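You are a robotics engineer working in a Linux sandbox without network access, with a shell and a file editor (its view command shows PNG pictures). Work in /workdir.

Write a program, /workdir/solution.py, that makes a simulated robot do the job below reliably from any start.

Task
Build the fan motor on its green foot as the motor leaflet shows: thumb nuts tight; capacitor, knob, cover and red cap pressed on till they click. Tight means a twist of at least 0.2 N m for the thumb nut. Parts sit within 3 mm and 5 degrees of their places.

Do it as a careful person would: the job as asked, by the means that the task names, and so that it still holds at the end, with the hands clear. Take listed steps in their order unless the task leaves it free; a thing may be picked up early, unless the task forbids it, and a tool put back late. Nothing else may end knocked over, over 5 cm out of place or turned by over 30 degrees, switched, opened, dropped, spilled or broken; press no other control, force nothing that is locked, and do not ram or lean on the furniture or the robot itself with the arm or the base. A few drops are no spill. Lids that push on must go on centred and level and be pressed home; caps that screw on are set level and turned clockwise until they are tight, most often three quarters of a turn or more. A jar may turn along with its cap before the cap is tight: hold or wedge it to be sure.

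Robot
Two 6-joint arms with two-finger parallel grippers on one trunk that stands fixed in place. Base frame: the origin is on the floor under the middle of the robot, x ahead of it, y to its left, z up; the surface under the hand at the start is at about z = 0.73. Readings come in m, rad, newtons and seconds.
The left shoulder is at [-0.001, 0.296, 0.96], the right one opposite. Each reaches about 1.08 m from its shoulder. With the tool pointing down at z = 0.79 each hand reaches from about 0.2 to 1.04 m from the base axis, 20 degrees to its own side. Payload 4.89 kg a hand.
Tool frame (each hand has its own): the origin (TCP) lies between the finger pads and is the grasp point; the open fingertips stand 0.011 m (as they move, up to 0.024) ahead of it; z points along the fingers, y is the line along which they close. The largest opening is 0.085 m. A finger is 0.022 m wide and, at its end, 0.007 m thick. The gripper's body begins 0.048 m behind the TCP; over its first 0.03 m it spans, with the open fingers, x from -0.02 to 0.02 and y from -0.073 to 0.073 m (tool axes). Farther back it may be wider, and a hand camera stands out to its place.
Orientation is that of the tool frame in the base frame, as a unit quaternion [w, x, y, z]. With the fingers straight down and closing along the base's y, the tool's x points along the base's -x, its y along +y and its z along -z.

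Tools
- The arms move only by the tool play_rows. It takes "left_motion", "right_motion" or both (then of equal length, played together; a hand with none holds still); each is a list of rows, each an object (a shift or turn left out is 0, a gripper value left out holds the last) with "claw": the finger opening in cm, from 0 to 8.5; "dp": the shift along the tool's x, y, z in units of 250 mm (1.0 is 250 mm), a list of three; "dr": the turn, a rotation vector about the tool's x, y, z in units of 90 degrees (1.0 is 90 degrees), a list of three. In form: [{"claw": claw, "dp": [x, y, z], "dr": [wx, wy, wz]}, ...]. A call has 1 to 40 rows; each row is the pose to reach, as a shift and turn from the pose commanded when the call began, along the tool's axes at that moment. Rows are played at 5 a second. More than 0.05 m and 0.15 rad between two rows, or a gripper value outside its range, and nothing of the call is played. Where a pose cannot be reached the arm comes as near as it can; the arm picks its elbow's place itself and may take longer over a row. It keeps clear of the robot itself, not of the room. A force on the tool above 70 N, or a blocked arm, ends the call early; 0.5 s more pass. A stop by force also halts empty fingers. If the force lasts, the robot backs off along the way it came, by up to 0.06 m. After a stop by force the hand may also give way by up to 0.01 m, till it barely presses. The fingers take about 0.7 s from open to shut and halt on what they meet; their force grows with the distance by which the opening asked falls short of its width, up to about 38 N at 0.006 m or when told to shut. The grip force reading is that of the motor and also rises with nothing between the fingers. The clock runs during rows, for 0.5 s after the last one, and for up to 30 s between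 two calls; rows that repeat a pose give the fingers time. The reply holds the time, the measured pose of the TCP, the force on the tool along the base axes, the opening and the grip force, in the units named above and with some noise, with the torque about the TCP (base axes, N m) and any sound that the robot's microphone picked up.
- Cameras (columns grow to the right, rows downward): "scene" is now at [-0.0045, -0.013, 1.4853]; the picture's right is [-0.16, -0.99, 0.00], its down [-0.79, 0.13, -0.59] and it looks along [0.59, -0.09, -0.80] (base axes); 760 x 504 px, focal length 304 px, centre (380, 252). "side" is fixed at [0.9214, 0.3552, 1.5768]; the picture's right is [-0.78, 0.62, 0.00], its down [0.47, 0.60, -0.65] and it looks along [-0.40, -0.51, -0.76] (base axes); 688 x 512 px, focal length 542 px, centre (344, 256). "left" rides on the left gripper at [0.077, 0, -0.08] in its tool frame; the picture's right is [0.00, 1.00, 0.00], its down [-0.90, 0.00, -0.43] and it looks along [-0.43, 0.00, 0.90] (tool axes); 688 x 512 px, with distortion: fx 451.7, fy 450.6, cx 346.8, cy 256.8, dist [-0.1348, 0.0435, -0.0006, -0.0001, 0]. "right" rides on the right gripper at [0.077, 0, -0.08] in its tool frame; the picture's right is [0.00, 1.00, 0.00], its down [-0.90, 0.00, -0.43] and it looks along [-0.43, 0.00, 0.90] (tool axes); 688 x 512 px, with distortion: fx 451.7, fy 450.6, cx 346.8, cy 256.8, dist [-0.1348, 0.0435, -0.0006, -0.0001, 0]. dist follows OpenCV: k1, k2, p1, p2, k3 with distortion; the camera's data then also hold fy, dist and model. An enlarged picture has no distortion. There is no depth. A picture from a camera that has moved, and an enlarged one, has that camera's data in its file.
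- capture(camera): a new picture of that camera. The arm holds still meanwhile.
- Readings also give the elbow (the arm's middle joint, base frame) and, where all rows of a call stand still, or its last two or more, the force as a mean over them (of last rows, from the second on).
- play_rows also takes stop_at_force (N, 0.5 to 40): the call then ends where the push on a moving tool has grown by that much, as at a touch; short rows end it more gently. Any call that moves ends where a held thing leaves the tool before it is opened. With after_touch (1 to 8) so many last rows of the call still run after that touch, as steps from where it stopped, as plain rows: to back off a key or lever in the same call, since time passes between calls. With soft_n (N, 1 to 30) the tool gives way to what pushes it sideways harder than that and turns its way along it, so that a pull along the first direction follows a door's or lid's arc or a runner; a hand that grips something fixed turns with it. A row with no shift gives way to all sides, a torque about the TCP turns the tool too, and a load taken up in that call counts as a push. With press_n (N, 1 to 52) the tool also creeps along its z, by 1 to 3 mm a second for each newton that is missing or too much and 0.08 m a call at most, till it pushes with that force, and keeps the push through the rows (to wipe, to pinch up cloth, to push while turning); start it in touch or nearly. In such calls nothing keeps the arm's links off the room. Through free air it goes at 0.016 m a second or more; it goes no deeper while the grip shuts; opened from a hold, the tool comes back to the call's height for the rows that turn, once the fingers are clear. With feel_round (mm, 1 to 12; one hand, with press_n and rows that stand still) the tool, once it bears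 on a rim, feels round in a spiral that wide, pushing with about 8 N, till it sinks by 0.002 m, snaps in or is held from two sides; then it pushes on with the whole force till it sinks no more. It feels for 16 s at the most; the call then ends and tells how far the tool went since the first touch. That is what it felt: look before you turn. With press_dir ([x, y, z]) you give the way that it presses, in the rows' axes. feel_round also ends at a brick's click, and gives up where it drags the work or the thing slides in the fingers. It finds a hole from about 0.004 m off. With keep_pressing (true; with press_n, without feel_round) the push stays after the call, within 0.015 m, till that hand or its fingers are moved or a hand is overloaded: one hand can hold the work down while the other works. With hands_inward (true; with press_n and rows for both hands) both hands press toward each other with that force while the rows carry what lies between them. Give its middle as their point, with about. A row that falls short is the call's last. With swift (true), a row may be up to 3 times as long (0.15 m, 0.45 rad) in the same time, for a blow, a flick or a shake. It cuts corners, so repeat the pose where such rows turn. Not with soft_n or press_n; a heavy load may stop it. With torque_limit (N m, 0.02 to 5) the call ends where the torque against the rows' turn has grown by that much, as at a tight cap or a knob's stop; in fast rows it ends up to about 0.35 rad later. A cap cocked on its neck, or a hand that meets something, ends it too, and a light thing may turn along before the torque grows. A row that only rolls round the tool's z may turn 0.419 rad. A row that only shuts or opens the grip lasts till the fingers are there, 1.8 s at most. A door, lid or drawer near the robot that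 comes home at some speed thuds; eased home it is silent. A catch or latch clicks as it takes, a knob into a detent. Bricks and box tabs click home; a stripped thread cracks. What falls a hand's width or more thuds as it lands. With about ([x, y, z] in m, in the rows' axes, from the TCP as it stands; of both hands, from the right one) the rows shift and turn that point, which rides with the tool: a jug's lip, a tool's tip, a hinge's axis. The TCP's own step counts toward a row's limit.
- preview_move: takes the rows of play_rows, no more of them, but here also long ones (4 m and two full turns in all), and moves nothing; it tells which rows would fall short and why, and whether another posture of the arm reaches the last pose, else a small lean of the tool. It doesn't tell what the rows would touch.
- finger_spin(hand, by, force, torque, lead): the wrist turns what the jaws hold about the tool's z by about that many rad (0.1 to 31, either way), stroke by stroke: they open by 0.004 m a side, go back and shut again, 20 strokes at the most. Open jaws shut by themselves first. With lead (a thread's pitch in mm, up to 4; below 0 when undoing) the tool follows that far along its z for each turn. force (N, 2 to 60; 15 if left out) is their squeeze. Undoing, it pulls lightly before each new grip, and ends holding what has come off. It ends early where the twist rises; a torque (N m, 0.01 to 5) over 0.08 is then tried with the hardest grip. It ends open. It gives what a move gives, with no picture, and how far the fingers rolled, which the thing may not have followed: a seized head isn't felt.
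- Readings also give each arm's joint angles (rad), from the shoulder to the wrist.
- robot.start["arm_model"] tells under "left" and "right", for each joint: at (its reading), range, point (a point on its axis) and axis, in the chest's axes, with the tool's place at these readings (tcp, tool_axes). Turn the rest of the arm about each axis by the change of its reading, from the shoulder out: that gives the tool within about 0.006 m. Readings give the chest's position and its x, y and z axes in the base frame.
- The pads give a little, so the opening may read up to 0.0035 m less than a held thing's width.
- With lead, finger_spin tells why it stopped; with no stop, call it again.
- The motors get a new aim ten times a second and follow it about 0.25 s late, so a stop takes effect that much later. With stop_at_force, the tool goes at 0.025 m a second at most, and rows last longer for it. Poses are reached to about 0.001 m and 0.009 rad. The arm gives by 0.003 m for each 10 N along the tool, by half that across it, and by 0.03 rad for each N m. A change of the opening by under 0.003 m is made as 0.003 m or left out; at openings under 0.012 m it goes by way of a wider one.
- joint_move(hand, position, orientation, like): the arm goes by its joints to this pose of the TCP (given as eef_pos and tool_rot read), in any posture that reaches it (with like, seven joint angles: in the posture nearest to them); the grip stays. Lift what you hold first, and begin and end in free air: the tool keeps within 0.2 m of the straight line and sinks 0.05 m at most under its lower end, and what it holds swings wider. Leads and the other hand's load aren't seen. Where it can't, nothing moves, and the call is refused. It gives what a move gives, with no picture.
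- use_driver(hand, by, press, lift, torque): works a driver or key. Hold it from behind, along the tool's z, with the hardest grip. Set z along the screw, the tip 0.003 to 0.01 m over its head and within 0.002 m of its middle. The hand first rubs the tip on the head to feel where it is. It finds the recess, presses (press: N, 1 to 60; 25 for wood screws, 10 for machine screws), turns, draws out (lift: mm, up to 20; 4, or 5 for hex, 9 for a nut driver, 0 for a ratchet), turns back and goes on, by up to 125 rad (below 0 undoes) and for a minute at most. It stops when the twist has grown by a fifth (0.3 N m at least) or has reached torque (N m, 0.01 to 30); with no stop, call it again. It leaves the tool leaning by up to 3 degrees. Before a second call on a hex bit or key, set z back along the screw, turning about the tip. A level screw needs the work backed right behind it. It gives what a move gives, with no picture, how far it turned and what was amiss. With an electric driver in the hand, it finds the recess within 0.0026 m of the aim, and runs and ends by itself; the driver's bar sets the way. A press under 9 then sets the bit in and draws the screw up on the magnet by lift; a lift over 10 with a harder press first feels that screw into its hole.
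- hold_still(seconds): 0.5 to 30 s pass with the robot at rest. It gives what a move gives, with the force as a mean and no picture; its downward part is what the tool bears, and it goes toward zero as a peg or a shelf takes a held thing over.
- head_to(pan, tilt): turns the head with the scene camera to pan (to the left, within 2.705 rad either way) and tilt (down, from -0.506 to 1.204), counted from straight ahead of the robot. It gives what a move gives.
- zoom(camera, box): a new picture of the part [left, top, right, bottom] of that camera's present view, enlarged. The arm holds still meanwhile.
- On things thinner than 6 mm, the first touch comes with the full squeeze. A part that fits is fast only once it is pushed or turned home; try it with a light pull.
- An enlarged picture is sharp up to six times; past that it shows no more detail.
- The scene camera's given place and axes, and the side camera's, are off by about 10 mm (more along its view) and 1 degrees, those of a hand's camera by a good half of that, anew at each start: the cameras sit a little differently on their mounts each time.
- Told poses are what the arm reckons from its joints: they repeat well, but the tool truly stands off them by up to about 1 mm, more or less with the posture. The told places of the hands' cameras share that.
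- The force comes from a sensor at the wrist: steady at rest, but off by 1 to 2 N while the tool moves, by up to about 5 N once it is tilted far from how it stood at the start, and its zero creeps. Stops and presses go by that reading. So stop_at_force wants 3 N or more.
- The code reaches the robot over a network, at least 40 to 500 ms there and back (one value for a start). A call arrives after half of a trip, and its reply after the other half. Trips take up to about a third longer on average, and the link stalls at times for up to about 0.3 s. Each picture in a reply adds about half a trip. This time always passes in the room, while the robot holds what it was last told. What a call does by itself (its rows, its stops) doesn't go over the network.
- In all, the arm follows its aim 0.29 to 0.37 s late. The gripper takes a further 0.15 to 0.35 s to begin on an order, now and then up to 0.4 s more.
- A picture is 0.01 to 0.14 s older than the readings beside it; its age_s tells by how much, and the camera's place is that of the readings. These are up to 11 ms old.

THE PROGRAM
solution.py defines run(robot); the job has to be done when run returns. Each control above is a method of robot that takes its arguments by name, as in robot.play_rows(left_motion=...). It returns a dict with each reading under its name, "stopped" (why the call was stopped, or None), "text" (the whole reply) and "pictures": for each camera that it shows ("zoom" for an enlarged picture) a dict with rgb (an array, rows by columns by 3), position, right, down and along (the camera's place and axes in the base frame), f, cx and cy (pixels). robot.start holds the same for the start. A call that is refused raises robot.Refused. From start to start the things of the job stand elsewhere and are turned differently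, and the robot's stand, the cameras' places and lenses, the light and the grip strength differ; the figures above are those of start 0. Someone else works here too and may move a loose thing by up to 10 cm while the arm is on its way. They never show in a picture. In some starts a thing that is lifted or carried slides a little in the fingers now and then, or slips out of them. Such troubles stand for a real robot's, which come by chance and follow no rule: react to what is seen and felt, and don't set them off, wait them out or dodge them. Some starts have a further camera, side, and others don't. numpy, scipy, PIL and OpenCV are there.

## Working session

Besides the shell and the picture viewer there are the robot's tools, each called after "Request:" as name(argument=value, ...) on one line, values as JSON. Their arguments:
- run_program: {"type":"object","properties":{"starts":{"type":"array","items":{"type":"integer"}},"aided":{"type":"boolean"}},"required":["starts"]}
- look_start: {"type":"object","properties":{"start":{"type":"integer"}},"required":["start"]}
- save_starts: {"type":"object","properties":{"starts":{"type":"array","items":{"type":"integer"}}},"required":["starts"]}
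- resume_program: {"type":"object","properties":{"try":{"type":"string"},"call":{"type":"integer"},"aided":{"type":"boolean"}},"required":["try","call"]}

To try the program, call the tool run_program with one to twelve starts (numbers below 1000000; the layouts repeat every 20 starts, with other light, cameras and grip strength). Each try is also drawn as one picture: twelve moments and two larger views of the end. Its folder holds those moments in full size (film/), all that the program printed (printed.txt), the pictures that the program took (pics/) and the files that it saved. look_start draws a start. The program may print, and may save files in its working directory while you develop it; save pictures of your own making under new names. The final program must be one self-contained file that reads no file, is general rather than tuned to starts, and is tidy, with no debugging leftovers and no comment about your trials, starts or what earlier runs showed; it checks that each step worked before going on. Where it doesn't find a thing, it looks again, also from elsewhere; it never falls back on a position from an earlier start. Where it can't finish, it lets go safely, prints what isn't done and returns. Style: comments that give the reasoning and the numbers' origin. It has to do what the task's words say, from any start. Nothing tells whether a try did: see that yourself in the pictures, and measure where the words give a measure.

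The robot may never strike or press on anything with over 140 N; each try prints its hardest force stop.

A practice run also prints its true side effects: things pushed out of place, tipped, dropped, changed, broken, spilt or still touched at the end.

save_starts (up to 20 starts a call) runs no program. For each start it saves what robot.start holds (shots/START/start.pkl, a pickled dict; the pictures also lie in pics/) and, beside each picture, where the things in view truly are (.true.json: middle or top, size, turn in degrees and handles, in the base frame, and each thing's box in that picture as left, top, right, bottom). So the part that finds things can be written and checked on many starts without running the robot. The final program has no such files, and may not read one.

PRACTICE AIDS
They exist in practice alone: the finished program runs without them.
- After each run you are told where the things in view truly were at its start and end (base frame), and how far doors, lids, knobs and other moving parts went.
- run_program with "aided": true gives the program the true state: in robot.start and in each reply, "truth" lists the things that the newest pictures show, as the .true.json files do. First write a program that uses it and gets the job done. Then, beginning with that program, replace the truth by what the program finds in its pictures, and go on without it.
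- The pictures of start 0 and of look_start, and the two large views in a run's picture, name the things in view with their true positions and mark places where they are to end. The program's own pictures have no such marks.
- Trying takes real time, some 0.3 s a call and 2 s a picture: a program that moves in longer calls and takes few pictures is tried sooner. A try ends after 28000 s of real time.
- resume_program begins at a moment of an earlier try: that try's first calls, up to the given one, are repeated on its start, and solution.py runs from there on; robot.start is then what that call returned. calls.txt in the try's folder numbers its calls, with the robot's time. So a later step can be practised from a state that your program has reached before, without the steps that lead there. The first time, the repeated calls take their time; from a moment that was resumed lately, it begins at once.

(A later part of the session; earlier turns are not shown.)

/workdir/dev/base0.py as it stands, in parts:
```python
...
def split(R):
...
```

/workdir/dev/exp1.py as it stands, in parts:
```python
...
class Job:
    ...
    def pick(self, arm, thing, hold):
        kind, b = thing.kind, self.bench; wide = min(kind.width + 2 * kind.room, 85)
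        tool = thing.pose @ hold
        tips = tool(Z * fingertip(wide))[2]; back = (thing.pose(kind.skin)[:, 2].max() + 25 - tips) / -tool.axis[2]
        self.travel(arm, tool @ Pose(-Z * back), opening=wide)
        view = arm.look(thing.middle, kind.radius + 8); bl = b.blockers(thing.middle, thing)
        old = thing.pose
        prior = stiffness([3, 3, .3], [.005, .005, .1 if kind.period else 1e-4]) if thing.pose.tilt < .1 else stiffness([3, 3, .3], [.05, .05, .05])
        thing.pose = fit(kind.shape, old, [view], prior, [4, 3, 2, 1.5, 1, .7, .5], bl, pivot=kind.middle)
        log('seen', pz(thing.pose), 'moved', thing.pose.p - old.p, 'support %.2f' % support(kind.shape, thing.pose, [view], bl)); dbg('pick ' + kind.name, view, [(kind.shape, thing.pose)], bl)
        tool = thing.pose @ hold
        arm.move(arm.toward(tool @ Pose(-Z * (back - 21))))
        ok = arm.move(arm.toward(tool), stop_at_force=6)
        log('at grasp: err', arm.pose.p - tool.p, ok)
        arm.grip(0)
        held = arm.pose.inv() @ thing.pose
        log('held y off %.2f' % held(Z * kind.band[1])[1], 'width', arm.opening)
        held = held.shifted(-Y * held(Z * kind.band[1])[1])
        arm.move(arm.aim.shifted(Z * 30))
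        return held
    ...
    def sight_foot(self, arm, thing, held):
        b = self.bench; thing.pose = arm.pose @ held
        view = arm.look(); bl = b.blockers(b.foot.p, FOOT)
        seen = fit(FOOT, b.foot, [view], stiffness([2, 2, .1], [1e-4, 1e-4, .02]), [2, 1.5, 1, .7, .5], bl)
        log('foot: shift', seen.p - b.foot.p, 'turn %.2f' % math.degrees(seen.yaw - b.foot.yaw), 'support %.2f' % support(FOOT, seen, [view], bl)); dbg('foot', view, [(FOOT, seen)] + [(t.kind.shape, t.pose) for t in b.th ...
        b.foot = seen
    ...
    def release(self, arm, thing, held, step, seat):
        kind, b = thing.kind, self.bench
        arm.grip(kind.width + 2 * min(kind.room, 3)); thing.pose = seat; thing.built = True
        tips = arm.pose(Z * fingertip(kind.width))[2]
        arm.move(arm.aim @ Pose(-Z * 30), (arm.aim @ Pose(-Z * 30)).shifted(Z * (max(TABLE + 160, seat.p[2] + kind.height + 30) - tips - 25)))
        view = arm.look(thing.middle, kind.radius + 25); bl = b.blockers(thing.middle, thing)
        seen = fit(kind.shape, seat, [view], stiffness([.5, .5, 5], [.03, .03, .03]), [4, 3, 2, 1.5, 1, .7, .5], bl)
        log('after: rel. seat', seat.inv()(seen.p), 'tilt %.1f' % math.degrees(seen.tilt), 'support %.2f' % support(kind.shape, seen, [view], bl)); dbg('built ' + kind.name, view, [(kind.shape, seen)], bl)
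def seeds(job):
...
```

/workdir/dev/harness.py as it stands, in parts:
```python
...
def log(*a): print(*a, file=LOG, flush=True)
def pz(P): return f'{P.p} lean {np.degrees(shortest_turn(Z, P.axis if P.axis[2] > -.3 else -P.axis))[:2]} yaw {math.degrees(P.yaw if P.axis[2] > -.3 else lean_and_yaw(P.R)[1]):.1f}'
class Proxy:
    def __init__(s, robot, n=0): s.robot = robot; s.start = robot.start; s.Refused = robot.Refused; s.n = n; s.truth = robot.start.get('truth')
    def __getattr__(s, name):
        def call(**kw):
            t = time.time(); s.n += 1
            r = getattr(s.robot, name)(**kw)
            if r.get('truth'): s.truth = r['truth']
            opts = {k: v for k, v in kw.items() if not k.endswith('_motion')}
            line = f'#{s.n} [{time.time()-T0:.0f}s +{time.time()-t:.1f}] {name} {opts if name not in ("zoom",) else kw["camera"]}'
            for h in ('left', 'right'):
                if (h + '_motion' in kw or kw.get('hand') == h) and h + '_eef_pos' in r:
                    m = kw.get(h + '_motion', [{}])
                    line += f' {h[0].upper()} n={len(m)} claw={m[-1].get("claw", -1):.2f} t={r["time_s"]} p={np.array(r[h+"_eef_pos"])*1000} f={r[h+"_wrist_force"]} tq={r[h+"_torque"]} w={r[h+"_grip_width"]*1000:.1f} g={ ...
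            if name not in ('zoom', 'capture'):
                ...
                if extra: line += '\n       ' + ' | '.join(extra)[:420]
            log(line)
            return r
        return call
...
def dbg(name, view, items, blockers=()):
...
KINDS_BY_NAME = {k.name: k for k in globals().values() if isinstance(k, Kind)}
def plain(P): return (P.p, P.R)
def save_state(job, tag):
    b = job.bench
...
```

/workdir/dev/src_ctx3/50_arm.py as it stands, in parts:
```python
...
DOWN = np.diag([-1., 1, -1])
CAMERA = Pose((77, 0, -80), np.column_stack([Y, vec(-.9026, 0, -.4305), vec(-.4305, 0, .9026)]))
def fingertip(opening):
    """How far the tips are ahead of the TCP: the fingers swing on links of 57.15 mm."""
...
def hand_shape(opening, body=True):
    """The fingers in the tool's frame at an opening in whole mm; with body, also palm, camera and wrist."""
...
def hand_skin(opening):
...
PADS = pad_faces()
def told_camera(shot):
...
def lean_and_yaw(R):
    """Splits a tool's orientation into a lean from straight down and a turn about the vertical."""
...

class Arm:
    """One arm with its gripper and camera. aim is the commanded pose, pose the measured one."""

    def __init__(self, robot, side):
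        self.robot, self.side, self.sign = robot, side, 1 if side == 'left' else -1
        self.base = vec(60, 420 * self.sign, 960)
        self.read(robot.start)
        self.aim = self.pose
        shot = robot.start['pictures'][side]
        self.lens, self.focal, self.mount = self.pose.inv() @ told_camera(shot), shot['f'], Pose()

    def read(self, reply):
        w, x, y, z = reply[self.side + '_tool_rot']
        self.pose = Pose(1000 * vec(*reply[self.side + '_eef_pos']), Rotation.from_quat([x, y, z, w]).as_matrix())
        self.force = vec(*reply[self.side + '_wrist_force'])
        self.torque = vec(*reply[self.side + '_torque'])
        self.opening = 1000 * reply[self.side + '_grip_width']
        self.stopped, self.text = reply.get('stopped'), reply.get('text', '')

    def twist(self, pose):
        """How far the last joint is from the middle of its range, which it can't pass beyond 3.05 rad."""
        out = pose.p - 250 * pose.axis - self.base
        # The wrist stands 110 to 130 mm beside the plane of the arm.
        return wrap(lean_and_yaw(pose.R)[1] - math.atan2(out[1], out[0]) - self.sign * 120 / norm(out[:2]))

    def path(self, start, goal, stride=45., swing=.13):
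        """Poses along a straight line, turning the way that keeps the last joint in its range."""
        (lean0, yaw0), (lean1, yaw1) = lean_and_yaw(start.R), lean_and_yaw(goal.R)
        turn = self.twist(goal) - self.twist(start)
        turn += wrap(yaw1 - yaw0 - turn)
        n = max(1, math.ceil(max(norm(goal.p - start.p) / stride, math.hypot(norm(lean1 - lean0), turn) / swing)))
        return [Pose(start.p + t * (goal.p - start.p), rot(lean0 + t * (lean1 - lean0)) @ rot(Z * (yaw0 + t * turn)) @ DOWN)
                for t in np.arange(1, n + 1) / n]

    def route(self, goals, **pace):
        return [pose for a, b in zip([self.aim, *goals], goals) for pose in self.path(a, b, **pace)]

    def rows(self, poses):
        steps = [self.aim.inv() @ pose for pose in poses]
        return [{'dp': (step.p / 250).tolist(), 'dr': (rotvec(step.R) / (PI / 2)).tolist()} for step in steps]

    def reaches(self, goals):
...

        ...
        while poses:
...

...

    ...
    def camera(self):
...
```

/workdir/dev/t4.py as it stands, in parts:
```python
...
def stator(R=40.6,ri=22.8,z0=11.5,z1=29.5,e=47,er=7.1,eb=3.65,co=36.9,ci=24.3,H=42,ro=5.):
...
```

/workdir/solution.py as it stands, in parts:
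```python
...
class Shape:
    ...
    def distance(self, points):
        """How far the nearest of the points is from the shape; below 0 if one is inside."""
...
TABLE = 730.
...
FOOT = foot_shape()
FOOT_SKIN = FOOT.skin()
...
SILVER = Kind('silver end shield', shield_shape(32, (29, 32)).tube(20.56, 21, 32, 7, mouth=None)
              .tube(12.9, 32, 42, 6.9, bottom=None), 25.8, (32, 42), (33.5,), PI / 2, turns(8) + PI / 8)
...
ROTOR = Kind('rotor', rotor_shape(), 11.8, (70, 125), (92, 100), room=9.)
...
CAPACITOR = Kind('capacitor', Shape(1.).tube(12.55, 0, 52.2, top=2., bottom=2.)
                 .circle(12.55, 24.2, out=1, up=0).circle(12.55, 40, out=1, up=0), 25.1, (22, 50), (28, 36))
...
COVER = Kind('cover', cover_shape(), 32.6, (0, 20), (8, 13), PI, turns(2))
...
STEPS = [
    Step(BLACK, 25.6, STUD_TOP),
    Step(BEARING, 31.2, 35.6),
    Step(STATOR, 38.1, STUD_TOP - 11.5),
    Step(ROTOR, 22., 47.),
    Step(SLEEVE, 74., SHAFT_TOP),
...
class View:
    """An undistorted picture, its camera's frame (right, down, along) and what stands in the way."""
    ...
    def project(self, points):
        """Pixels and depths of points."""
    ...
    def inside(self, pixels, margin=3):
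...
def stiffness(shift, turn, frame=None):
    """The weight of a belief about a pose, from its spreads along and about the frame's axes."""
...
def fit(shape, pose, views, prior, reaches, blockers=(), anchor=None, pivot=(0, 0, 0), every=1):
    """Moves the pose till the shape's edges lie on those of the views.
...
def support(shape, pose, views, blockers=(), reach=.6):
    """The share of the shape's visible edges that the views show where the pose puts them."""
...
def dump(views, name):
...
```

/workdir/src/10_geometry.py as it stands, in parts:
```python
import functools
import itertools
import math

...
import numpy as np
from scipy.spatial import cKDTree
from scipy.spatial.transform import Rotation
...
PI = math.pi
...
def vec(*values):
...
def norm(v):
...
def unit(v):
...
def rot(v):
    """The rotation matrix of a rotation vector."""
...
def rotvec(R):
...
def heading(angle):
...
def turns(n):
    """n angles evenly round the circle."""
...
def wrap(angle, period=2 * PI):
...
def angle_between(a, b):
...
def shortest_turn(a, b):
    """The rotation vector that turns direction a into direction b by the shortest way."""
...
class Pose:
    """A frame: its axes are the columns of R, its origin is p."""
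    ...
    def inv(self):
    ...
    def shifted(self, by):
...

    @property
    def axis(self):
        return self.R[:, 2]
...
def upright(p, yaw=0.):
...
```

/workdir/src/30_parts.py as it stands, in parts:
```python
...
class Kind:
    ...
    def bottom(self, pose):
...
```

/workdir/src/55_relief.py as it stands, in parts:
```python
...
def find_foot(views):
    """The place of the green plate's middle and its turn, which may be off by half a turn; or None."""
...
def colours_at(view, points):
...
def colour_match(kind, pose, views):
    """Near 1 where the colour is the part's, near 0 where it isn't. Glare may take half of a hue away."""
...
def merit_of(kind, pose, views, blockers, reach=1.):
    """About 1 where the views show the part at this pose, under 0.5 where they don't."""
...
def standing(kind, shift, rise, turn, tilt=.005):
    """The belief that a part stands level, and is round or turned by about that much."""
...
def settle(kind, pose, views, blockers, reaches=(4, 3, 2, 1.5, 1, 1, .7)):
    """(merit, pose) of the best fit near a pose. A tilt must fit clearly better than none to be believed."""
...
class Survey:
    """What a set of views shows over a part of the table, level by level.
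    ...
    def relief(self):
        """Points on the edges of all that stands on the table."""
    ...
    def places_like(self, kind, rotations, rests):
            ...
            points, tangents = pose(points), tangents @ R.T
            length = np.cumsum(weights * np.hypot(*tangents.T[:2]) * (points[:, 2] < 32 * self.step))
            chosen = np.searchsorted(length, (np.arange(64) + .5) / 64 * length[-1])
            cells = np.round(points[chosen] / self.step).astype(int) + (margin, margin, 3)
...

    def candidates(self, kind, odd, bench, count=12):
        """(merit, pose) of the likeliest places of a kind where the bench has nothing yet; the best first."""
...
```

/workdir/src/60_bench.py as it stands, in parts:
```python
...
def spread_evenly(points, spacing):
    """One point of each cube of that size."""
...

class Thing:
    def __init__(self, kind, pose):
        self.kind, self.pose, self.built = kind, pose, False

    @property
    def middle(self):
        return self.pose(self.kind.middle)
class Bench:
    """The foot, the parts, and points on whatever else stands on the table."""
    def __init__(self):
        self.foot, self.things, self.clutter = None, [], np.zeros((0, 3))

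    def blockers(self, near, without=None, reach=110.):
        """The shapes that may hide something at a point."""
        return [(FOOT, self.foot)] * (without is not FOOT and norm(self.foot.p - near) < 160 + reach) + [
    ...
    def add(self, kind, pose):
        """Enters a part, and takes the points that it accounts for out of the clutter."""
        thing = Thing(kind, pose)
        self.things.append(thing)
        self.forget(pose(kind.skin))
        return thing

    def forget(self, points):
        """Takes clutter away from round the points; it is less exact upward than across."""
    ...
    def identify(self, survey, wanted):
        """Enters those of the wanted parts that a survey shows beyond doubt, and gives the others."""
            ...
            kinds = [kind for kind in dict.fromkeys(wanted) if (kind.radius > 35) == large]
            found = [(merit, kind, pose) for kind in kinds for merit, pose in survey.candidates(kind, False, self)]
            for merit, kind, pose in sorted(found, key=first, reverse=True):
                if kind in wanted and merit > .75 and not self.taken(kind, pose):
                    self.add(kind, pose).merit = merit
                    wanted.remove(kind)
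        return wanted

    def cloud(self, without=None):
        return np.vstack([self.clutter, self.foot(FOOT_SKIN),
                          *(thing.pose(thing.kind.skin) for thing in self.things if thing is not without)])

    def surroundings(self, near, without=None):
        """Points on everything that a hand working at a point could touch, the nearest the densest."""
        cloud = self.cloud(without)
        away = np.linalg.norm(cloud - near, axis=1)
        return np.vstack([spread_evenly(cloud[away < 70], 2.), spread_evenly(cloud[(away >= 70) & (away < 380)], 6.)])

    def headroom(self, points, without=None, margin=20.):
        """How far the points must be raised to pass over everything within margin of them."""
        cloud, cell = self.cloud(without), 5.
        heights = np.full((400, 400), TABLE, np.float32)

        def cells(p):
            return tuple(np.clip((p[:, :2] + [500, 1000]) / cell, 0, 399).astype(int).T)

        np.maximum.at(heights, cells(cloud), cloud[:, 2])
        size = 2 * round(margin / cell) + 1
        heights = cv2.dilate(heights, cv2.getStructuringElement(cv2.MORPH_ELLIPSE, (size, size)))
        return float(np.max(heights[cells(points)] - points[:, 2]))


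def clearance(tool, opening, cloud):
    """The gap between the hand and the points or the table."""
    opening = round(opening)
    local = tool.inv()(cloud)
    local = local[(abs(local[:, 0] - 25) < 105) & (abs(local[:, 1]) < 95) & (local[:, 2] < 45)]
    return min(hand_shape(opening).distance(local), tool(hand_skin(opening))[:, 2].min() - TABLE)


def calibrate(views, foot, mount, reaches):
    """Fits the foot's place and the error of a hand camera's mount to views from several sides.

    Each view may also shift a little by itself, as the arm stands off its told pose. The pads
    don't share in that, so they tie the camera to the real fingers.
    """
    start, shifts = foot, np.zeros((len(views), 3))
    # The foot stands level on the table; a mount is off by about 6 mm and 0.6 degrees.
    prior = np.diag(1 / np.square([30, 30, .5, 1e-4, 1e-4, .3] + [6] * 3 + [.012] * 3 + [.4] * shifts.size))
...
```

```bash
cd /workdir; python - <<'E'
def sub(path,a,b,count=1):
    s=open(path).read(); assert a in s,(path,a); open(path,'w').write(s.replace(a,b,count))
sub('src/55_relief.py','''            length = np.cumsum(weights * np.hypot(*tangents.T[:2]) * (points[:, 2] < 32 * self.step))
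''','''            weights = weights * np.hypot(*tangents.T[:2])
            length = np.cumsum(weights * (points[:, 2] < 34 * self.step))
            if length[-1] < .7 * weights.sum():
                continue
''')
E
python dev/t16.py
```

```text
[(0.75, '[594.04 151.94 751.73]', 91), (0.71, '[595.5  151.95 753.76]', 88), (0.63, '[573.54 199.63 751.47]', 91), (0.62, '[573.56 199.7  751.56]', 91)]
6 0.4705818081861861 [-0.37 -0.06 -0.14]
[(0.68, '[509.01  88.02 753.16]', 88), (0.68, '[508.99  88.01 753.22]', 88), (0.57, '[561.05  81.78 752.5 ]', 90), (0.55, '[488.02 145.03 786.04]', 7)]
6 0.4315179886987536 [-0.36 -0.05 -0.12]
[(0.57, '[868.24 181.6  766.88]', 59), (0.41, '[886.6  146.33 743.53]', 93), (0.39, '[879.82 193.76 757.5 ]', 97), (0.38, '[879.78 145.16 754.53]', 86)]
6 0.3751258314650366 [-0.36 -0.08 -0.19]
0.455430138537099 [867.6  179.67 770.56] 58.368634645609944 732.7533583502097
[('[881. 196. 754.]', 98), ('[881. 146. 752.]', 90), ('[883. 172. 753.]', 106), ('[901. 166. 749.]', 98), ('[905. 200. 759.]', 98), ('[907. 118. 792.]', 16), ('[829. 198. 781.]', 41), ('[923. 116. 823.]', 8), ('[881. 222. 752.]', 90), ('[909. 220. 752.]', 90), ('[867. 180. 764.]', 65), ('[933. 180. 773.]', 123), ('[913. 182. 799.]', 25), ('[829. 162. 780.]', 49), ('[831. 142. 756.]', 82), ('[857. 116. 759.]', 98), ('[811. 164. 752.]', 90), ('[923. 220. 766.]', 82), ('[885. 240. 772.]', 82), ('[813. 176. 756.]', 82)]
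```

```bash
cd /workdir; python - <<'E'
def sub(path,a,b,count=1):
    s=open(path).read(); assert a in s,(path,a); open(path,'w').write(s.replace(a,b,count))
p='src/10_geometry.py'
sub(p,'import functools\n','import functools\nimport heapq\n')
sub(p,'from scipy.spatial import cKDTree','from scipy.spatial import Delaunay, cKDTree')
sub(p,'''    @property
    def axis(self):''','''    def spun(self, angle):
        """Turned about its own z."""
        return Pose(self.p, self.R @ rot(Z * angle))

    def backed(self, by):
        """Drawn back along its own z."""
        return self.shifted(-by * self.axis)

    @property
    def axis(self):''')
sub('src/55_relief.py','''    def candidates(self, kind, odd, bench, count=12):''','''    def candidates(self, kind, odd, bench, count):''')
sub('src/55_relief.py','[:150]','[:400]')
p='src/50_arm.py'
s=open(p).read()
i=s.index('class Arm:')
s=s[:i]+'''class Arm:
    """One arm with its gripper and camera.

    aim is the commanded pose and pose the measured one. Both are shifted by bias, which makes
    the two arms agree on where the foot is. mount is the error of the camera's told place.
    load is the part in the fingers, and held its pose in the tool's frame.
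    """

    def __init__(self, robot, side):
        self.robot, self.side, self.sign = robot, side, 1 if side == 'left' else -1
        self.base, self.rest = vec(60, 420 * self.sign, 960), Pose((420, 520 * self.sign, 1150), DOWN)
        self.bias, self.mount, self.wood = np.zeros(3), Pose(), None
        self.load, self.held, self.clicks = None, None, 0
        self.read(robot.start)
        self.aim = self.pose
        shot = robot.start['pictures'][side]
        self.lens, self.focal = self.pose.inv() @ told_camera(shot), shot['f']

    def read(self, reply):
        w, x, y, z = reply[self.side + '_tool_rot']
        self.pose = Pose(1000 * vec(*reply[self.side + '_eef_pos']) + self.bias,
                         Rotation.from_quat([x, y, z, w]).as_matrix())
        self.force = vec(*reply[self.side + '_wrist_force'])
        self.torque = vec(*reply[self.side + '_torque'])
        self.opening = min(1000 * reply[self.side + '_grip_width'], 85)
        self.stopped, self.text = reply.get('stopped'), reply.get('text', '')
        self.clicks += any(line.startswith('heard') and ('snap' in line or 'click' in line)
                           for line in self.text.splitlines())

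    def wrist(self, tool):
        """The middles of the wrist's two joints and the forearm's end, with sizes from the arm's model."""
        last = tool.p - 242 * tool.axis
        out = (last - self.base) * [1, 1, 0]
        # The wrist stands 134 mm beside the upright plane in which the arm bends.
        side = heading(math.atan2(out[1], out[0]) + self.sign * math.asin(134 / max(norm(out), 134)) + PI / 2)
        middle = last - 100 * unit(np.cross(tool.axis, side))
        return np.array([last, middle, middle + 127 * self.sign * side])

    def twist(self, tool):
        """The last joint's angle, which can't pass 3.05 rad either way."""
        last, middle, _ = self.wrist(tool)
        x, y, _ = (last - middle) @ tool.R
        return math.atan2(-y, -x)

    def strain(self, tool):
        """How awkward a pose is for the arm; infinite where it is too far, too near or too twisted."""
        last, _, end = self.wrist(tool)
        stretch, twist = norm(end - self.base), self.twist(tool)
        # Upper arm and forearm are 817 mm together; within 275 mm the hand meets the shoulder.
        if stretch > 808 or norm((last - self.base)[:2]) < 275 or abs(twist) > 2.85:
            return math.inf
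        return .05 * twist ** 2 + (max(abs(stretch - 520) - 130, 0) / 200) ** 2

    def path(self, start, goal, stride=45., swing=.13):
        """Poses along a straight line, turning the way that keeps the last joint in its range."""
        (lean0, yaw0), (lean1, yaw1) = lean_and_yaw(start.R), lean_and_yaw(goal.R)
        turn = self.twist(goal) - self.twist(start)
        turn += wrap(yaw1 - yaw0 - turn)
        n = math.ceil(max(norm(goal.p - start.p) / stride, math.hypot(norm(lean1 - lean0), turn) / swing, 1))
        return [Pose(start.p + t * (goal.p - start.p),
                     rot(lean0 + t * (lean1 - lean0)) @ rot(Z * (yaw0 + t * turn)) @ DOWN)
                for t in np.arange(1, n + 1) / n]

    def route(self, goals, **pace):
        return [pose for a, b in zip([self.aim, *goals], goals) for pose in self.path(a, b, **pace)]

    def rows(self, poses):
        steps = [self.aim.inv() @ pose for pose in poses]
        return [{'dp': (step.p / 250).tolist(), 'dr': (rotvec(step.R) / (PI / 2)).tolist()} for step in steps]

    def reaches(self, goals):
        rows = self.rows(self.route(goals, stride=400., swing=1.))
        return 'fall short' not in self.robot.preview_move(**{self.side + '_motion': rows})['text']

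    def play(self, poses, opening=None, **options):
        """Plays the poses, in as many calls as they need; False if it was stopped or fell short."""
        while poses:
            # A row's turn counts from the call's start, so a call stays under half a turn.
            part = list(itertools.takewhile(lambda pose: norm(rotvec(self.aim.R.T @ pose.R)) < 2.9, poses[:40]))
            poses, rows = poses[len(part):], self.rows(part)
            if opening is not None:
                rows = [{**row, 'claw': float(np.clip(opening, 0, 85)) / 10} for row in rows]
            self.read(self.robot.play_rows(**{self.side + '_motion': rows}, **options))
            if 'out of reach' in self.text or 'now the measured' in self.text:
                self.aim = self.pose
                return False
            if self.stopped:
                # The commanded pose stays on the rows' line, as far along as the tool got.
                way = [self.aim, *(pose for a, b in zip([self.aim, *part], part) for pose in self.path(a, b, .2, .003))]
                self.aim = min(way, key=lambda pose: norm(pose.p - self.pose.p) + 30 * norm(pose.R - self.pose.R))
                return False
            self.aim = part[-1]
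        return True

    def move(self, *goals, opening=None, rest=1, stride=45., swing=.13, **options):
        poses = self.route(goals, stride=stride, swing=swing)
        return self.play(poses + poses[-1:] * rest, opening, **options)

    def toward(self, goal):
        """The aim that makes the measured pose come to goal, if its error stays as it is."""
        return Pose(self.aim.p + goal.p - self.pose.p, goal.R @ self.pose.R.T @ self.aim.R)

    def feel(self, goal, force=6.):
        """Moves slowly to a pose; False if the hand met something on the way."""
        return self.move(self.toward(goal), stop_at_force=force)

    def roll(self, angle, sink=0., rest=0, **options):
        """Turns the hand clockwise, seen from behind, while it sinks along its fingers."""
        n = math.ceil(abs(angle) / .4 + 1e-6)
        poses = [self.aim.spun(t * angle).backed(-t * sink) for t in np.arange(1, n + 1) / n]
        return self.play(poses + poses[-1:] * rest, **options)

    def grip(self, opening):
        self.play([self.aim] * 2, opening)

    def look(self, at=None, radius=None):
        """A picture; enlarged to a ball about a point, if one is given."""
        size = vec(688, 512)
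        low, high = 0 * size, size
        if at is not None:
            local = (self.pose @ self.lens @ self.mount).inv()(at)
            depth = max(local[2], 30)
            slope = local[:2] / depth
            half = np.clip(self.focal * radius / depth / size[1], 1 / 12, .5) * size
            # The box is given in the raw picture, which has barrel distortion.
            middle = np.clip(size / 2 + self.focal * slope * (1 - .12 * min(slope @ slope, 1)), half, size - half)
            low, high = middle - half, middle + half
        shot = self.robot.zoom(camera=self.side, box=[int(v) for v in (*low, *high)])['pictures']['zoom']
        view = View(shot['rgb'], None, shot['f'], (shot['cx'] - .5, shot['cy'] - .5), arm=self)
        view.told, view.opening = told_camera(shot), self.opening
        self.place(view)
        self.pose = view.tool
        return view

    def place(self, view):
        """Sets a view's camera and the fingers in it, by what is now known of the arm's errors."""
        told = view.told.shifted(self.bias)
        view.camera, view.tool = told @ self.mount, told @ self.lens.inv()
        view.blockers = [(hand_shape(round(view.opening), False), view.tool)]
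'''
open(p,'w').write(s)

p='src/60_bench.py'
s=open(p).read()
i=s.index('    def cloud');j=s.index('def calibrate')
s=s[:i]+'''    def cloud(self, without=None):
        return np.vstack([self.clutter, *([self.foot(FOOT_SKIN)] if self.foot else []),
                          *(thing.pose(thing.kind.skin) for thing in self.things if thing is not without)])

    def surroundings(self, near, floor, without=None):
        """Points on everything above a floor that a hand at a point could touch, the nearest the densest."""
        cloud = self.cloud(without)
        cloud = cloud[cloud[:, 2] > floor]
        away = np.linalg.norm(cloud - near, axis=1)
        return np.vstack([spread_evenly(cloud[away < 70], 2.), spread_evenly(cloud[(away >= 70) & (away < 480)], 6.)])

    def skyline(self):
        """A function that tells how far points must be raised to pass over all that is within 20 mm of them."""
        def cells(points):
            return tuple(np.clip((points[:, :2] + [500, 1000]) / 5, 0, 399).astype(int).T)

        cloud, heights = self.cloud(), np.full((400, 400), TABLE, np.float32)
        np.maximum.at(heights, cells(cloud), cloud[:, 2])
        heights = cv2.dilate(heights, cv2.getStructuringElement(cv2.MORPH_ELLIPSE, (9, 9)))
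        return lambda points: float(np.max(heights[cells(points)] - points[:, 2]))

    def free_spots(self, kind, without, count=5):
        """Empty places near the foot, among those where parts have stood: the table is known to be there."""
        spots = np.mgrid[300:850:10., -600:450:10.].reshape(2, -1).T
        spots = spots[Delaunay(np.array(self.sites)[:, :2]).find_simplex(spots) >= 0]
        taken = np.vstack([self.cloud(without), *self.used])
        gap = cKDTree(spread_evenly(taken * [1, 1, 0], 4.)[:, :2]).query(spots)[0]
        score = np.minimum(gap, kind.radius + 50) - .08 * np.linalg.norm(spots - self.foot.p[:2], axis=1)
        found = []
        for _ in range(count):
            found.append(vec(*spots[score.argmax()], TABLE))
            score[np.linalg.norm(spots - found[-1][:2], axis=1) < 70] = -np.inf
        return found

    def move_foot(self, foot):
        for thing in self.things:
            if thing.built:
                thing.pose = foot @ self.foot.inv() @ thing.pose
        self.foot = foot


'''+s[j:]
s=s.replace('''        self.kind, self.pose, self.built = kind, pose, False
''','''        self.kind, self.pose, self.built = kind, pose, False
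        # Whether close pictures have shown how it lies, and where the hand has failed on it.
        self.examined, self.failures = False, []
''')
s=s.replace('''        self.foot, self.things, self.clutter = None, [], np.zeros((0, 3))
''','''        self.foot, self.things, self.clutter = None, [], np.zeros((0, 3))
        # Where parts have been seen, and where parts have been set down.
        self.sites, self.used = [], []
''')
s=s.replace('''        self.things.append(thing)
        self.forget''','''        self.things.append(thing)
        self.sites.append(thing.middle)
        self.forget''')
s=s.replace('survey.candidates(kind, False, self)]','survey.candidates(kind, False, self, 12)]')
s=s.replace('''                    self.add(kind, pose).merit = merit
''','''                    self.add(kind, at_rest(kind, pose))
                    self.things[-1].merit = merit  # DEV
''')
s=s.replace('''class Thing:''','''def at_rest(kind, pose):
    """A measured pose, made exactly level, flat or on the table where it is so within its error."""
    if kind.plain and pose.axis[2] < 0:
        pose = pose @ kind.flip
    for axis in (Z, -Z, unit(pose.axis * [1, 1, 0] + 1e-9)):
        if angle_between(pose.axis, axis) < .05:
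            pose = pose.turned(shortest_turn(pose.axis, axis), pose(kind.middle))
    if not kind.period and abs(pose.axis[2]) < .999:
        # A round part that leans is given a level y, along which the fingers can shut.
        pose = pose.spun(math.atan2(pose.R[2, 1], pose.R[2, 0]))
    height = kind.bottom(pose) - TABLE
    return pose.shifted(-Z * height * (height < 2.5))


class Thing:''')
open(p,'w').write(s)
E
cat > src/70_hands.py <<'E'
# ---------------------------------------------------------------------------------------------
# Moving about over the bench
# ---------------------------------------------------------------------------------------------

class Setback(Exception):
    """An attempt went wrong in a way that another attempt may mend."""


class Hands:
    """Both arms. One works while the other rests high up at its side."""

    WRIST = 60 * vec((0, 0, -1), (.8, 0, -.6), (-.8, 0, -.6), (0, .8, -.6), (0, -.8, -.6))

    def __init__(self, robot):
        self.robot, self.bench = robot, Bench()
        self.arms = [Arm(robot, 'left'), Arm(robot, 'right')]

    def use(self, arm):
        for other in self.arms:
            if other is not arm:
                self.park(other)

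    def park(self, arm):
        if norm(arm.aim.p - arm.rest.p) > 30:
            self.travel(arm, arm.rest)

    def body(self, arm, tool, opening):
        """Points on the hand, its load and the underside of the wrist."""
        points = [tool(hand_skin(round(opening))), (arm.wrist(tool)[:, None] + self.WRIST).reshape(-1, 3)]
        return np.vstack(points + ([(tool @ arm.held)(arm.load.kind.skin[::5])] if arm.load else []))

    def way(self, arm, goal, opening):
        """Poses that lead through free air to the goal or to above it; None if the arm can't go there."""
        rise = self.bench.skyline()

        def safe_height(tool):
            return tool.p[2] + 15 + max(rise(self.body(arm, tool, width)) for width in (opening, arm.opening))

        def raised(tool, height):
            return tool.shifted(Z * max(height - tool.p[2], 0))

        # Where the straight way passes too near the shoulder, the way leads by the arm's own side of the table.
        for via in ([], [Pose((520, 200 * arm.sign, 1020), DOWN)]):
            goals = [*via, raised(goal, safe_height(goal))]
            line = [arm.aim, *arm.route(goals, stride=15., swing=.2)]
            heights = [safe_height(tool) for tool in line]
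            if any(height > tool.p[2] + 1 for height, tool in zip(heights, line)):
                goals = [raised(tool, max(heights)) for tool in (arm.aim, *goals)] + goals[-1:]
            if arm.reaches([*goals, goal]):
                return goals
        return None

    def travel(self, arm, goal, opening=None):
        """Takes the hand to a pose: fast where it is clear of everything, and the rest by feel."""
        goals = self.way(arm, goal, arm.opening if opening is None else opening)
        if not goals:
            raise Setback(f'the {arm.side} arm has no way to where it is needed')
        arrived = arm.move(*goals, opening=opening, rest=2)
        self.check_load(arm)
        if arrived and goals[-1].p[2] > goal.p[2] + 1:
            arrived = arm.feel(goal)
            self.check_load(arm)
        if not arrived and norm(arm.pose.p - goal.p) > 4:
            arm.move(arm.aim.shifted(Z * 20), stride=10.)
            raise Setback(f'the {arm.side} arm was stopped on its way')

    def check_load(self, arm):
        """The pads give by up to 3.5 mm; fingers that stand narrower or wider have lost their hold."""
        if arm.load and not arm.load.kind.width - 6 < arm.opening < arm.load.kind.width + 3:
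            raise Setback(f'the {arm.load.kind.name} is not in the fingers')

    def views_round(self, at, radius):
        """Pictures of a ball from up to four sides, from as near as the surroundings allow."""
        views, rise = [], self.bench.skyline()
        for arm in sorted(self.arms, key=lambda arm: norm(arm.base - at) + 120 * (arm.aim.p[2] > 1100)):
            self.use(arm)
            ahead = arm.twist(Pose(at, DOWN))
            for twist in np.sign(arm.twist(arm.aim) + 1e-6) * vec(2.35, .8, -.8, -2.35):
                turned = [rot(Z * (twist - ahead + by)) @ DOWN for by in (0, -.4, .4)]
                tools = [Pose(at - R @ CAMERA(Z * (max(220, 2 * radius) + extra)), R)
                         for extra in (0, 70, 140, 220) for R in turned]
                for tool in tools:
                    if arm.strain(tool) < math.inf and rise(self.body(arm, tool, 85)) < -15 and self.way(arm, tool, 85):
                        self.travel(arm, tool, 85)
                        views.append(arm.look(at, radius))
                        break
            if len(views) >= 3:
                break
        dump_views(views, 'round')  # DEV
        return views
E
cat > src/74_finder.py <<'E'
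# ---------------------------------------------------------------------------------------------
# Finding the foot and the parts
# ---------------------------------------------------------------------------------------------

class Finder(Hands):
    def shoot(self, arm, eye, at):
        """A picture from high above all things; if the arm falls short, it shows nearly as much."""
        R = DOWN @ rot(Y * (.445 - math.atan2(at[0] - eye[0], eye[2] - at[2])))
        arm.move(Pose(eye - R @ CAMERA.p, R), rest=2, opening=85)
        return arm.look()

    def rise(self, arm):
        """Brings an arm up to the height of the overviews, with the other one out of its way."""
        self.use(arm)
        if arm.aim.p[2] < 1050:
            self.park(arm)

    def overviews(self, arm, forward=0.):
        self.rise(arm)
        return [self.shoot(arm, vec(x + forward, y * arm.sign - 80, 1330), vec(x + 330, y * arm.sign - 80, TABLE))
                for x, y in ((400, 410), (470, 245), (410, 85))]

    def close_views(self, arm, plate):
        """The foot with the hand turned four ways, which tells the camera's error from the foot's place."""
        views, at = [], plate.p + Z * 45
        for yaw in (-2.2, -1., 1., 2.2):
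            R = rot(Z * yaw) @ DOWN
            arm.move(Pose(at - R @ CAMERA(Z * 390), R), rest=2)
            views.append(arm.look(at, 115))
        return views

    def sweep(self, arm, plate):
        """Pictures of this arm's side of the table, staggered so that edges of all directions shift between them."""
        self.rise(arm)
        views = []
        for i, y in enumerate((90, 240) if arm.sign > 0 else (-70, -220, -370)):
            for j in (0, 1, 2)[::(-1) ** i]:
                at = plate.p + (160 * j - 110 + 35 * (-1) ** i * arm.sign, y + 25 * (-1) ** j, 0)
                eye = vec(np.clip(at[0] - 40, 290 + 35 * (i % 2), 720 - 35 * (i % 2)), at[1], 1150)
                views.append(self.shoot(arm, eye, at))
        return views

    def adjust(self, arm, views, plate):
        """Sets the camera's mount from views of the foot; gives the foot's pose, or None if they don't agree."""
        views = [view for view in views if view.inside(view.project(plate.p)[0], 60)]
        best = 0., None, None
        guesses = [vec(0, 0, 0), *(9 * sign * axis for axis in (Z, X, Y) for sign in (1, -1))]
        for guess, yaw in itertools.product(guesses, (0, PI)):
            foot, mount = calibrate(views, plate.spun(yaw) @ Pose((0, 44.55, 0)), Pose(guess),
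                                    (18, 14, 12, 10, 8, 6, 5, 4, 3, 3, 2, 2, 1.5, 1, .7, .5, .5))
            quality = support(FOOT, foot, views)
            views[-1].camera = views[-1].told @ mount
            pads = support(PADS, views[-1].tool, views[-1:], reach=.3)
            log(f'adjust {arm.side} {len(views)} {guess} {yaw:.1f} foot {quality:.2f} pads {pads:.2f}', pz(foot), mount.p, np.degrees(rotvec(mount.R)))  # DEV
            best = max(best, (quality + .2 * pads, foot, mount), key=first)
            if quality > .48 and pads > .7:
                break
        if best[0] < .45:
            return None
        arm.mount = best[2]
        return best[1]

    def get_bearings(self):
        """Finds the foot, and by it the errors of both hand cameras; gives the pictures of the table."""
        for arm in self.arms:
            arm.move(Pose((*arm.aim.p[:2], 1100), DOWN), arm.rest, opening=85)
        for forward in (0, 120, -80):
            views = [view for arm in self.arms[::-1] for view in self.overviews(arm, forward)]
            plate, feet = find_foot(views), []
            for arm in self.arms if plate else []:
                self.rise(arm)
                close = self.close_views(arm, plate)
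                views += self.sweep(arm, plate)
                feet.append(self.adjust(arm, close + [view for view in views if view.arm is arm], plate))
            if feet and all(feet):
                break
        else:
            raise Setback('the green foot was not found')
        self.bench.foot = upright((*(feet[0].p + feet[1].p)[:2] / 2, TABLE), feet[0].yaw)
        table = self.bench.foot(np.mgrid[-200:200:5., -450:250:5., 0:1].reshape(3, -1).T)
        for arm, foot in zip(self.arms, feet):
            arm.bias = self.bench.foot.p - foot.p
            arm.aim, arm.pose = arm.aim.shifted(arm.bias), arm.pose.shifted(arm.bias)
            own = [view for view in views if view.arm is arm]
            for view in own:
                arm.place(view)
            arm.wood = np.median(np.vstack([colours_at(view, table) for view in own]), 0)
        return views

    def take_stock(self, wanted, views=None):
        """Maps the whole table afresh and enters all the wanted parts that it can find."""
        bench = self.bench
        plate = bench.foot @ Pose((0, -44.55, 0))
        views = views or [view for arm in self.arms for view in self.overviews(arm) + self.sweep(arm, plate)]
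        dump_views(views, 'survey')  # DEV
        survey = Survey(views, bench.foot.p + (-300, -630, 0), bench.foot.p + (450, 400, 0), 300.)
        bench.things = [thing for thing in bench.things if thing.built]
        bench.clutter = np.zeros((0, 3))
        known, bench.clutter = bench.cloud(), survey.relief()
        bench.forget(known)
        missing = bench.identify(survey, wanted)
        log('stock: missing', [k.name for k in missing], *(f'\n    {t.kind.name} {t.merit:.2f} {pz(t.pose)}' for t in bench.things if not t.built))  # DEV
        for kind in missing:
            self.pick_out(kind, survey)

    def pick_out(self, kind, survey):
        """Goes to the places where a survey hints at a part, and enters it if close pictures show it."""
        suspects = survey.candidates(kind, False, self.bench, 8) + survey.candidates(kind, True, self.bench, 40)
        visited = []
        for merit, pose in sorted(suspects, key=first, reverse=True):
            at = pose(kind.middle)
            if merit > .3 and len(visited) < 6 and all(norm(at - other) > 12 for other in visited):
                log(f'suspect {kind.name} {merit:.2f}', at, round(math.degrees(pose.tilt)))  # DEV
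                visited.append(at)
                thing = self.examine(kind, at)
                if thing:
                    return thing
        return None

    def examine(self, kind, at):
        """Looks from all sides for a part near a point, in any attitude; enters and gives it, or None."""
        bench, reach = self.bench, kind.radius + 16
        views = self.views_round(at, reach)
        if len(views) < 2:
            return None
        survey = Survey(views, at - reach, at + reach, step=float(np.clip(kind.radius / 15, 1, 2)))
        found = survey.candidates(kind, False, bench, 3) + survey.candidates(kind, True, bench, 8)
        blockers = bench.blockers(at)
        found = [settle(kind, pose, views, blockers, (2, 1.5, 1, .7, .5, .5))
                 for _, pose in sorted(found, key=first, reverse=True)[:4]]
        merit, pose = max(found, key=first, default=(0, None))
        log('examine', kind.name, len(views), [(round(float(m), 2), str(P(kind.middle)), round(math.degrees(P.tilt))) for m, P in found])  # DEV
        if pose: [dbg(f'examine {kind.name} {merit:.2f}', view, [(kind.shape, pose)], blockers) for view in views]  # DEV
        if merit < .65:
            return None
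        thing = bench.add(kind, at_rest(kind, pose))
        thing.examined = True
        return thing

    def search(self, kind, near):
        """Looks for a part that isn't where it was: it may have rolled, or been moved by up to 100 mm."""
        bench = self.bench
        thing = self.examine(kind, near)
        if not thing:
            at, reach = vec(*near[:2], TABLE + 10), 125 + kind.radius
            views = self.views_round(at, reach)
            if len(views) > 2:
                survey = Survey(views, at - reach, at + reach, 140.)
                known, bench.clutter = bench.clutter, survey.relief()
                bench.forget(np.vstack([bench.foot(FOOT_SKIN), *(t.pose(t.kind.skin) for t in bench.things)]))
                bench.clutter = np.vstack([known, bench.clutter])
                thing = self.pick_out(kind, survey)
        return thing
E
cat > src/78_planner.py <<'E'
# ---------------------------------------------------------------------------------------------
# Choosing how to take a part
# ---------------------------------------------------------------------------------------------

def holds(kind, lean):
    """Poses of the tool on a part, with the fingers shutting along its y and leaning from its axis."""
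    R, (low, high) = DOWN @ rot(Y * lean), kind.band
    sin, cos = abs(math.sin(lean)), abs(math.cos(lean))
    if not lean:
        inset, heights = 0., kind.tips
    else:
        # The part's axis crosses the pads as deep as leaves their corners 1.5 mm clear when it lies flat.
        inset = float(np.clip((kind.girth - 1.5 - 11 * cos) / sin, 2, 11))
        heights = [tip + min(inset / cos, 11 / sin) for tip in sorted({max(tip, 6) for tip in kind.tips})]
        if abs(lean) > 1.05:
            heights = [min(low + 11, (low + high) / 2)]
        if abs(lean) > 2.1:
            heights = [high - 2 - min(inset / cos, 11 / sin)]
    return [Pose(Z * height - R @ Z * (fingertip(kind.width) - inset), R) for height in heights]


def hand_gap(tool, opening, cloud):
    local = tool.inv()(cloud)
    return hand_shape(round(opening)).distance(
        local[(abs(local[:, 0] - 20) < 90) & (abs(local[:, 1]) < 85) & (local[:, 2] < 40)])


def cheapest(options, *costs):
    """The option with the least sum of costs, or None. Later costs are worked out only where they matter."""
    queue = [(0., 0, i) for i in range(len(options))]
    while queue:
        total, stage, i = heapq.heappop(queue)
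        if stage == len(costs):
            return options[i]
        total += costs[stage](options[i])
        if total < math.inf:
            heapq.heappush(queue, (total, stage + 1, i))
    return None


class Stance:
    """A hand on a part, where it takes it up or sets it down. frame is the part's, turned to suit the fingers."""

    def __init__(self, kind, frame, hold, cloud, taking):
        self.kind, self.frame, self.cloud, self.taking = kind, frame, cloud, taking
        self.tool = frame @ hold
        self.tilt = angle_between(-self.tool.axis, Z)
        self.strain = functools.cache(lambda arm: arm.strain(self.tool) + 1.2 * self.tilt ** 2)
        self.wrist_cost = functools.cache(self._wrist_cost)

    @functools.cached_property
    def crowding(self):
        """0 where the hand has 8 mm of room, infinite where it would touch."""
        kind, tool = self.kind, self.tool
        wide = kind.wide if self.taking else min(kind.wide, kind.width + 6)
        floor = kind.bottom(self.frame) if self.taking and abs(self.frame.axis[2]) > .999 else TABLE
        if tool(hand_skin(round(kind.width)))[:, 2].min() < floor + .7:
            return math.inf
        if self.taking and hand_gap(tool, wide, self.frame.spun(-self.spin)(kind.skin)) < .3:
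            return math.inf
        gap = 8.
        for back, opening in [(0, wide), (0, kind.width)] + [(20, wide), (45, wide)] * (self.tilt > .1):
            gap = min(gap, hand_gap(tool.backed(back), opening, self.cloud))
            if gap < .5:
                return math.inf
        return 2 / gap - .25

    def _wrist_cost(self, arm):
        joints = arm.wrist(self.tool)
        gap = min(joints[:, 2].min() - TABLE, *(np.linalg.norm(self.cloud - joint, axis=1).min() for joint in joints))
        return 0. if gap > 75 else math.inf


class Plan:
    def __init__(self, arm, hold, take, put, cost):
        self.arm, self.hold, self.take, self.put, self.cost = arm, hold, take, put, cost


class Planner(Finder):
    UPRIGHT_LEANS, ALL_LEANS = (0, .3, .62, .8, .98), (0, .3, .62, .8, .98, 1.25, PI / 2, 1.9, 2.36)

    def plan(self, thing, targets, leans, then=lambda frame: True, ask=True):
        """The best way to carry a part to a target; None if there is none.

        targets gives, for a turn of the fingers about the part, the frames that it may be set
        down in, each with a cost. then tells if such a frame will do. ask: ask the robot about reach.
        """
        bench, kind, options = self.bench, thing.kind, []
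        level = abs(thing.pose.axis[2]) > .999 or abs(thing.pose.axis[2]) < .001
        # The board under a part is not in the fingers' way.
        here = bench.surroundings(thing.middle, kind.bottom(thing.pose) + 2.5 if level else TABLE, thing)
        there = functools.cache(lambda *at: bench.surroundings(vec(*at), TABLE, thing))
        for lean in {sign * lean for lean in leans for sign in (1, -1)}:
            for rank, hold in enumerate(holds(kind, lean)):
                puts = functools.cache(lambda frame, hold=hold: Stance(
                    kind, frame, hold, there(*np.round(frame(kind.middle) / 10) * 10), False))
                for spin in kind.sides:
                    take = Stance(kind, thing.pose.spun(spin), hold, here, True)
                    take.spin = spin
                    # Fingers that shut uphill would tip a round part; and what failed once may fail again.
                    cost = abs(lean) + .15 * rank + 4 * take.tool.R[2, 1] ** 2 + sum(
                        2 / (1 + (norm(take.tool.R - R) / .5) ** 4) for R in thing.failures)
                    for frame, extra in targets(spin) if take.tilt < 1.1 else []:
                        if puts(frame).tilt < 1.1:
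                            options += [Plan(arm, hold, take, puts(frame), cost + extra) for arm in self.arms]
        beyond = []

        def reach_cost(plan):
            """What is near a pose that the robot has refused is taken as refused, too."""
            for tool in (plan.take.tool, plan.put.tool):
                marks = np.vstack([plan.arm.wrist(tool), 40 * tool.R[:, 0]])
                if any(abs(marks - other).max() < 30 for other in beyond):
                    return math.inf
                self.use(plan.arm)
                if not self.way(plan.arm, tool, kind.wide):
                    beyond.append(marks)
                    return math.inf
            return 0.

        return cheapest(
            options,
            lambda plan: (plan.cost + plan.take.strain(plan.arm) + plan.put.strain(plan.arm)
                          + .1 * (norm(plan.arm.aim.p - plan.arm.rest.p) < 30)),
            lambda plan: plan.take.crowding,
            lambda plan: plan.put.crowding,
            lambda plan: plan.take.wrist_cost(plan.arm) + plan.put.wrist_cost(plan.arm),
            lambda plan: 0. if then(plan.put.frame) else math.inf,
            lambda plan: reach_cost(plan) if ask else 0.)

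    def plan_building(self, thing, step, ask=True):
        """A way to carry a part straight to its seat."""
        kind, seat = thing.kind, self.bench.foot @ step.seat
        long = kind in (ROTOR, CAPACITOR)
        # How a short part lies in the fingers is known well enough only if it was taken up level.
        if thing.pose.tilt > .05 and not long:
            return None
        if kind.period:
            @functools.cache
            def targets(spin):
                return [(seat.spun(spin + by), 0.) for by in turns(round(2 * PI / kind.period))]
        else:
            frames = [(seat.spun(by), 0.) for by in turns(24)]

            def targets(_):
                return frames
        return self.plan(thing, targets, self.UPRIGHT_LEANS if long else (0,), ask=ask)

    def plan_staging(self, thing, step=None):
        """A way to set a part down on a free spot, such that it can be built in from there."""
        bench, kind = self.bench, thing.kind
        # A long part is laid flat. What is upside down is turned over in two goes.
        halfway = thing.pose.tilt > 2.1 and kind not in (ROTOR, CAPACITOR)
        flat = halfway or kind is CAPACITOR or (kind is ROTOR and thing.pose.tilt > .05)
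        rests = [rot(Y * PI / 2), rot(Y * PI / 2) @ rot(Z * PI)] if flat else [np.eye(3)]
        frames = []
        for rank, spot in enumerate(bench.free_spots(kind, thing)):
            for R in (rot(Z * yaw) @ rest for yaw in turns(12) for rest in rests):
                frame = Pose(spot - R @ kind.middle, R)
                frames.append((frame.shifted(Z * (TABLE - kind.bottom(frame))), .15 * rank))
        cloud = bench.cloud(thing)

        @functools.cache
        def will_do(frame):
            near = cloud[np.linalg.norm(cloud - frame(kind.middle), axis=1) < kind.radius + 20]
            if kind.shape.distance(frame.inv()(near)) < 8:
                return False
            if not step or halfway:
                return True
            before, thing.pose = thing.pose, frame
            found = self.plan_building(thing, step, ask=False)
            thing.pose = before
            return found is not None

        return self.plan(thing, lambda _: frames, self.ALL_LEANS, will_do)
E
cat > src/82_job.py <<'E'
# ---------------------------------------------------------------------------------------------
# Building
# ---------------------------------------------------------------------------------------------

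class Job(Planner):
    def wanted(self):
        return [step.kind for step in STEPS if not step.thing]

    def choose(self, kind):
        """The loose part of a kind that lies best, with its attitude made sure of."""
        for looked in (False, False, True):
            loose = [thing for thing in self.bench.things if thing.kind is kind and not thing.built]
            if not loose:
                if not looked:
                    self.take_stock(self.wanted())
                continue
            thing = min(loose, key=lambda thing: norm(thing.middle - self.bench.foot.p) + 300 * len(thing.failures))
            if thing.examined or thing.pose.tilt < .01 or abs(thing.pose.axis[2]) < .01:
                return thing
            thing = self.look_again(thing)
            if thing:
                return thing
        raise Setback(f'no {kind.name} was found')

    def look_again(self, thing):
        if thing in self.bench.things:
            self.bench.things.remove(thing)
        found = self.search(thing.kind, thing.middle)
        if found and norm(found.middle - thing.middle) < 5:
            found.failures = thing.failures
        return found

    def pick_up(self, thing, plan):
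        """Looks at the part from just above, takes it and lifts it."""
        arm, kind, bench = plan.arm, thing.kind, self.bench
        self.use(arm)
        tool = plan.take.tool
        back = (thing.pose(kind.skin)[:, 2].max() + 25 - tool(Z * fingertip(kind.wide))[2]) / -tool.axis[2]
        thing.failures.append(tool.R)
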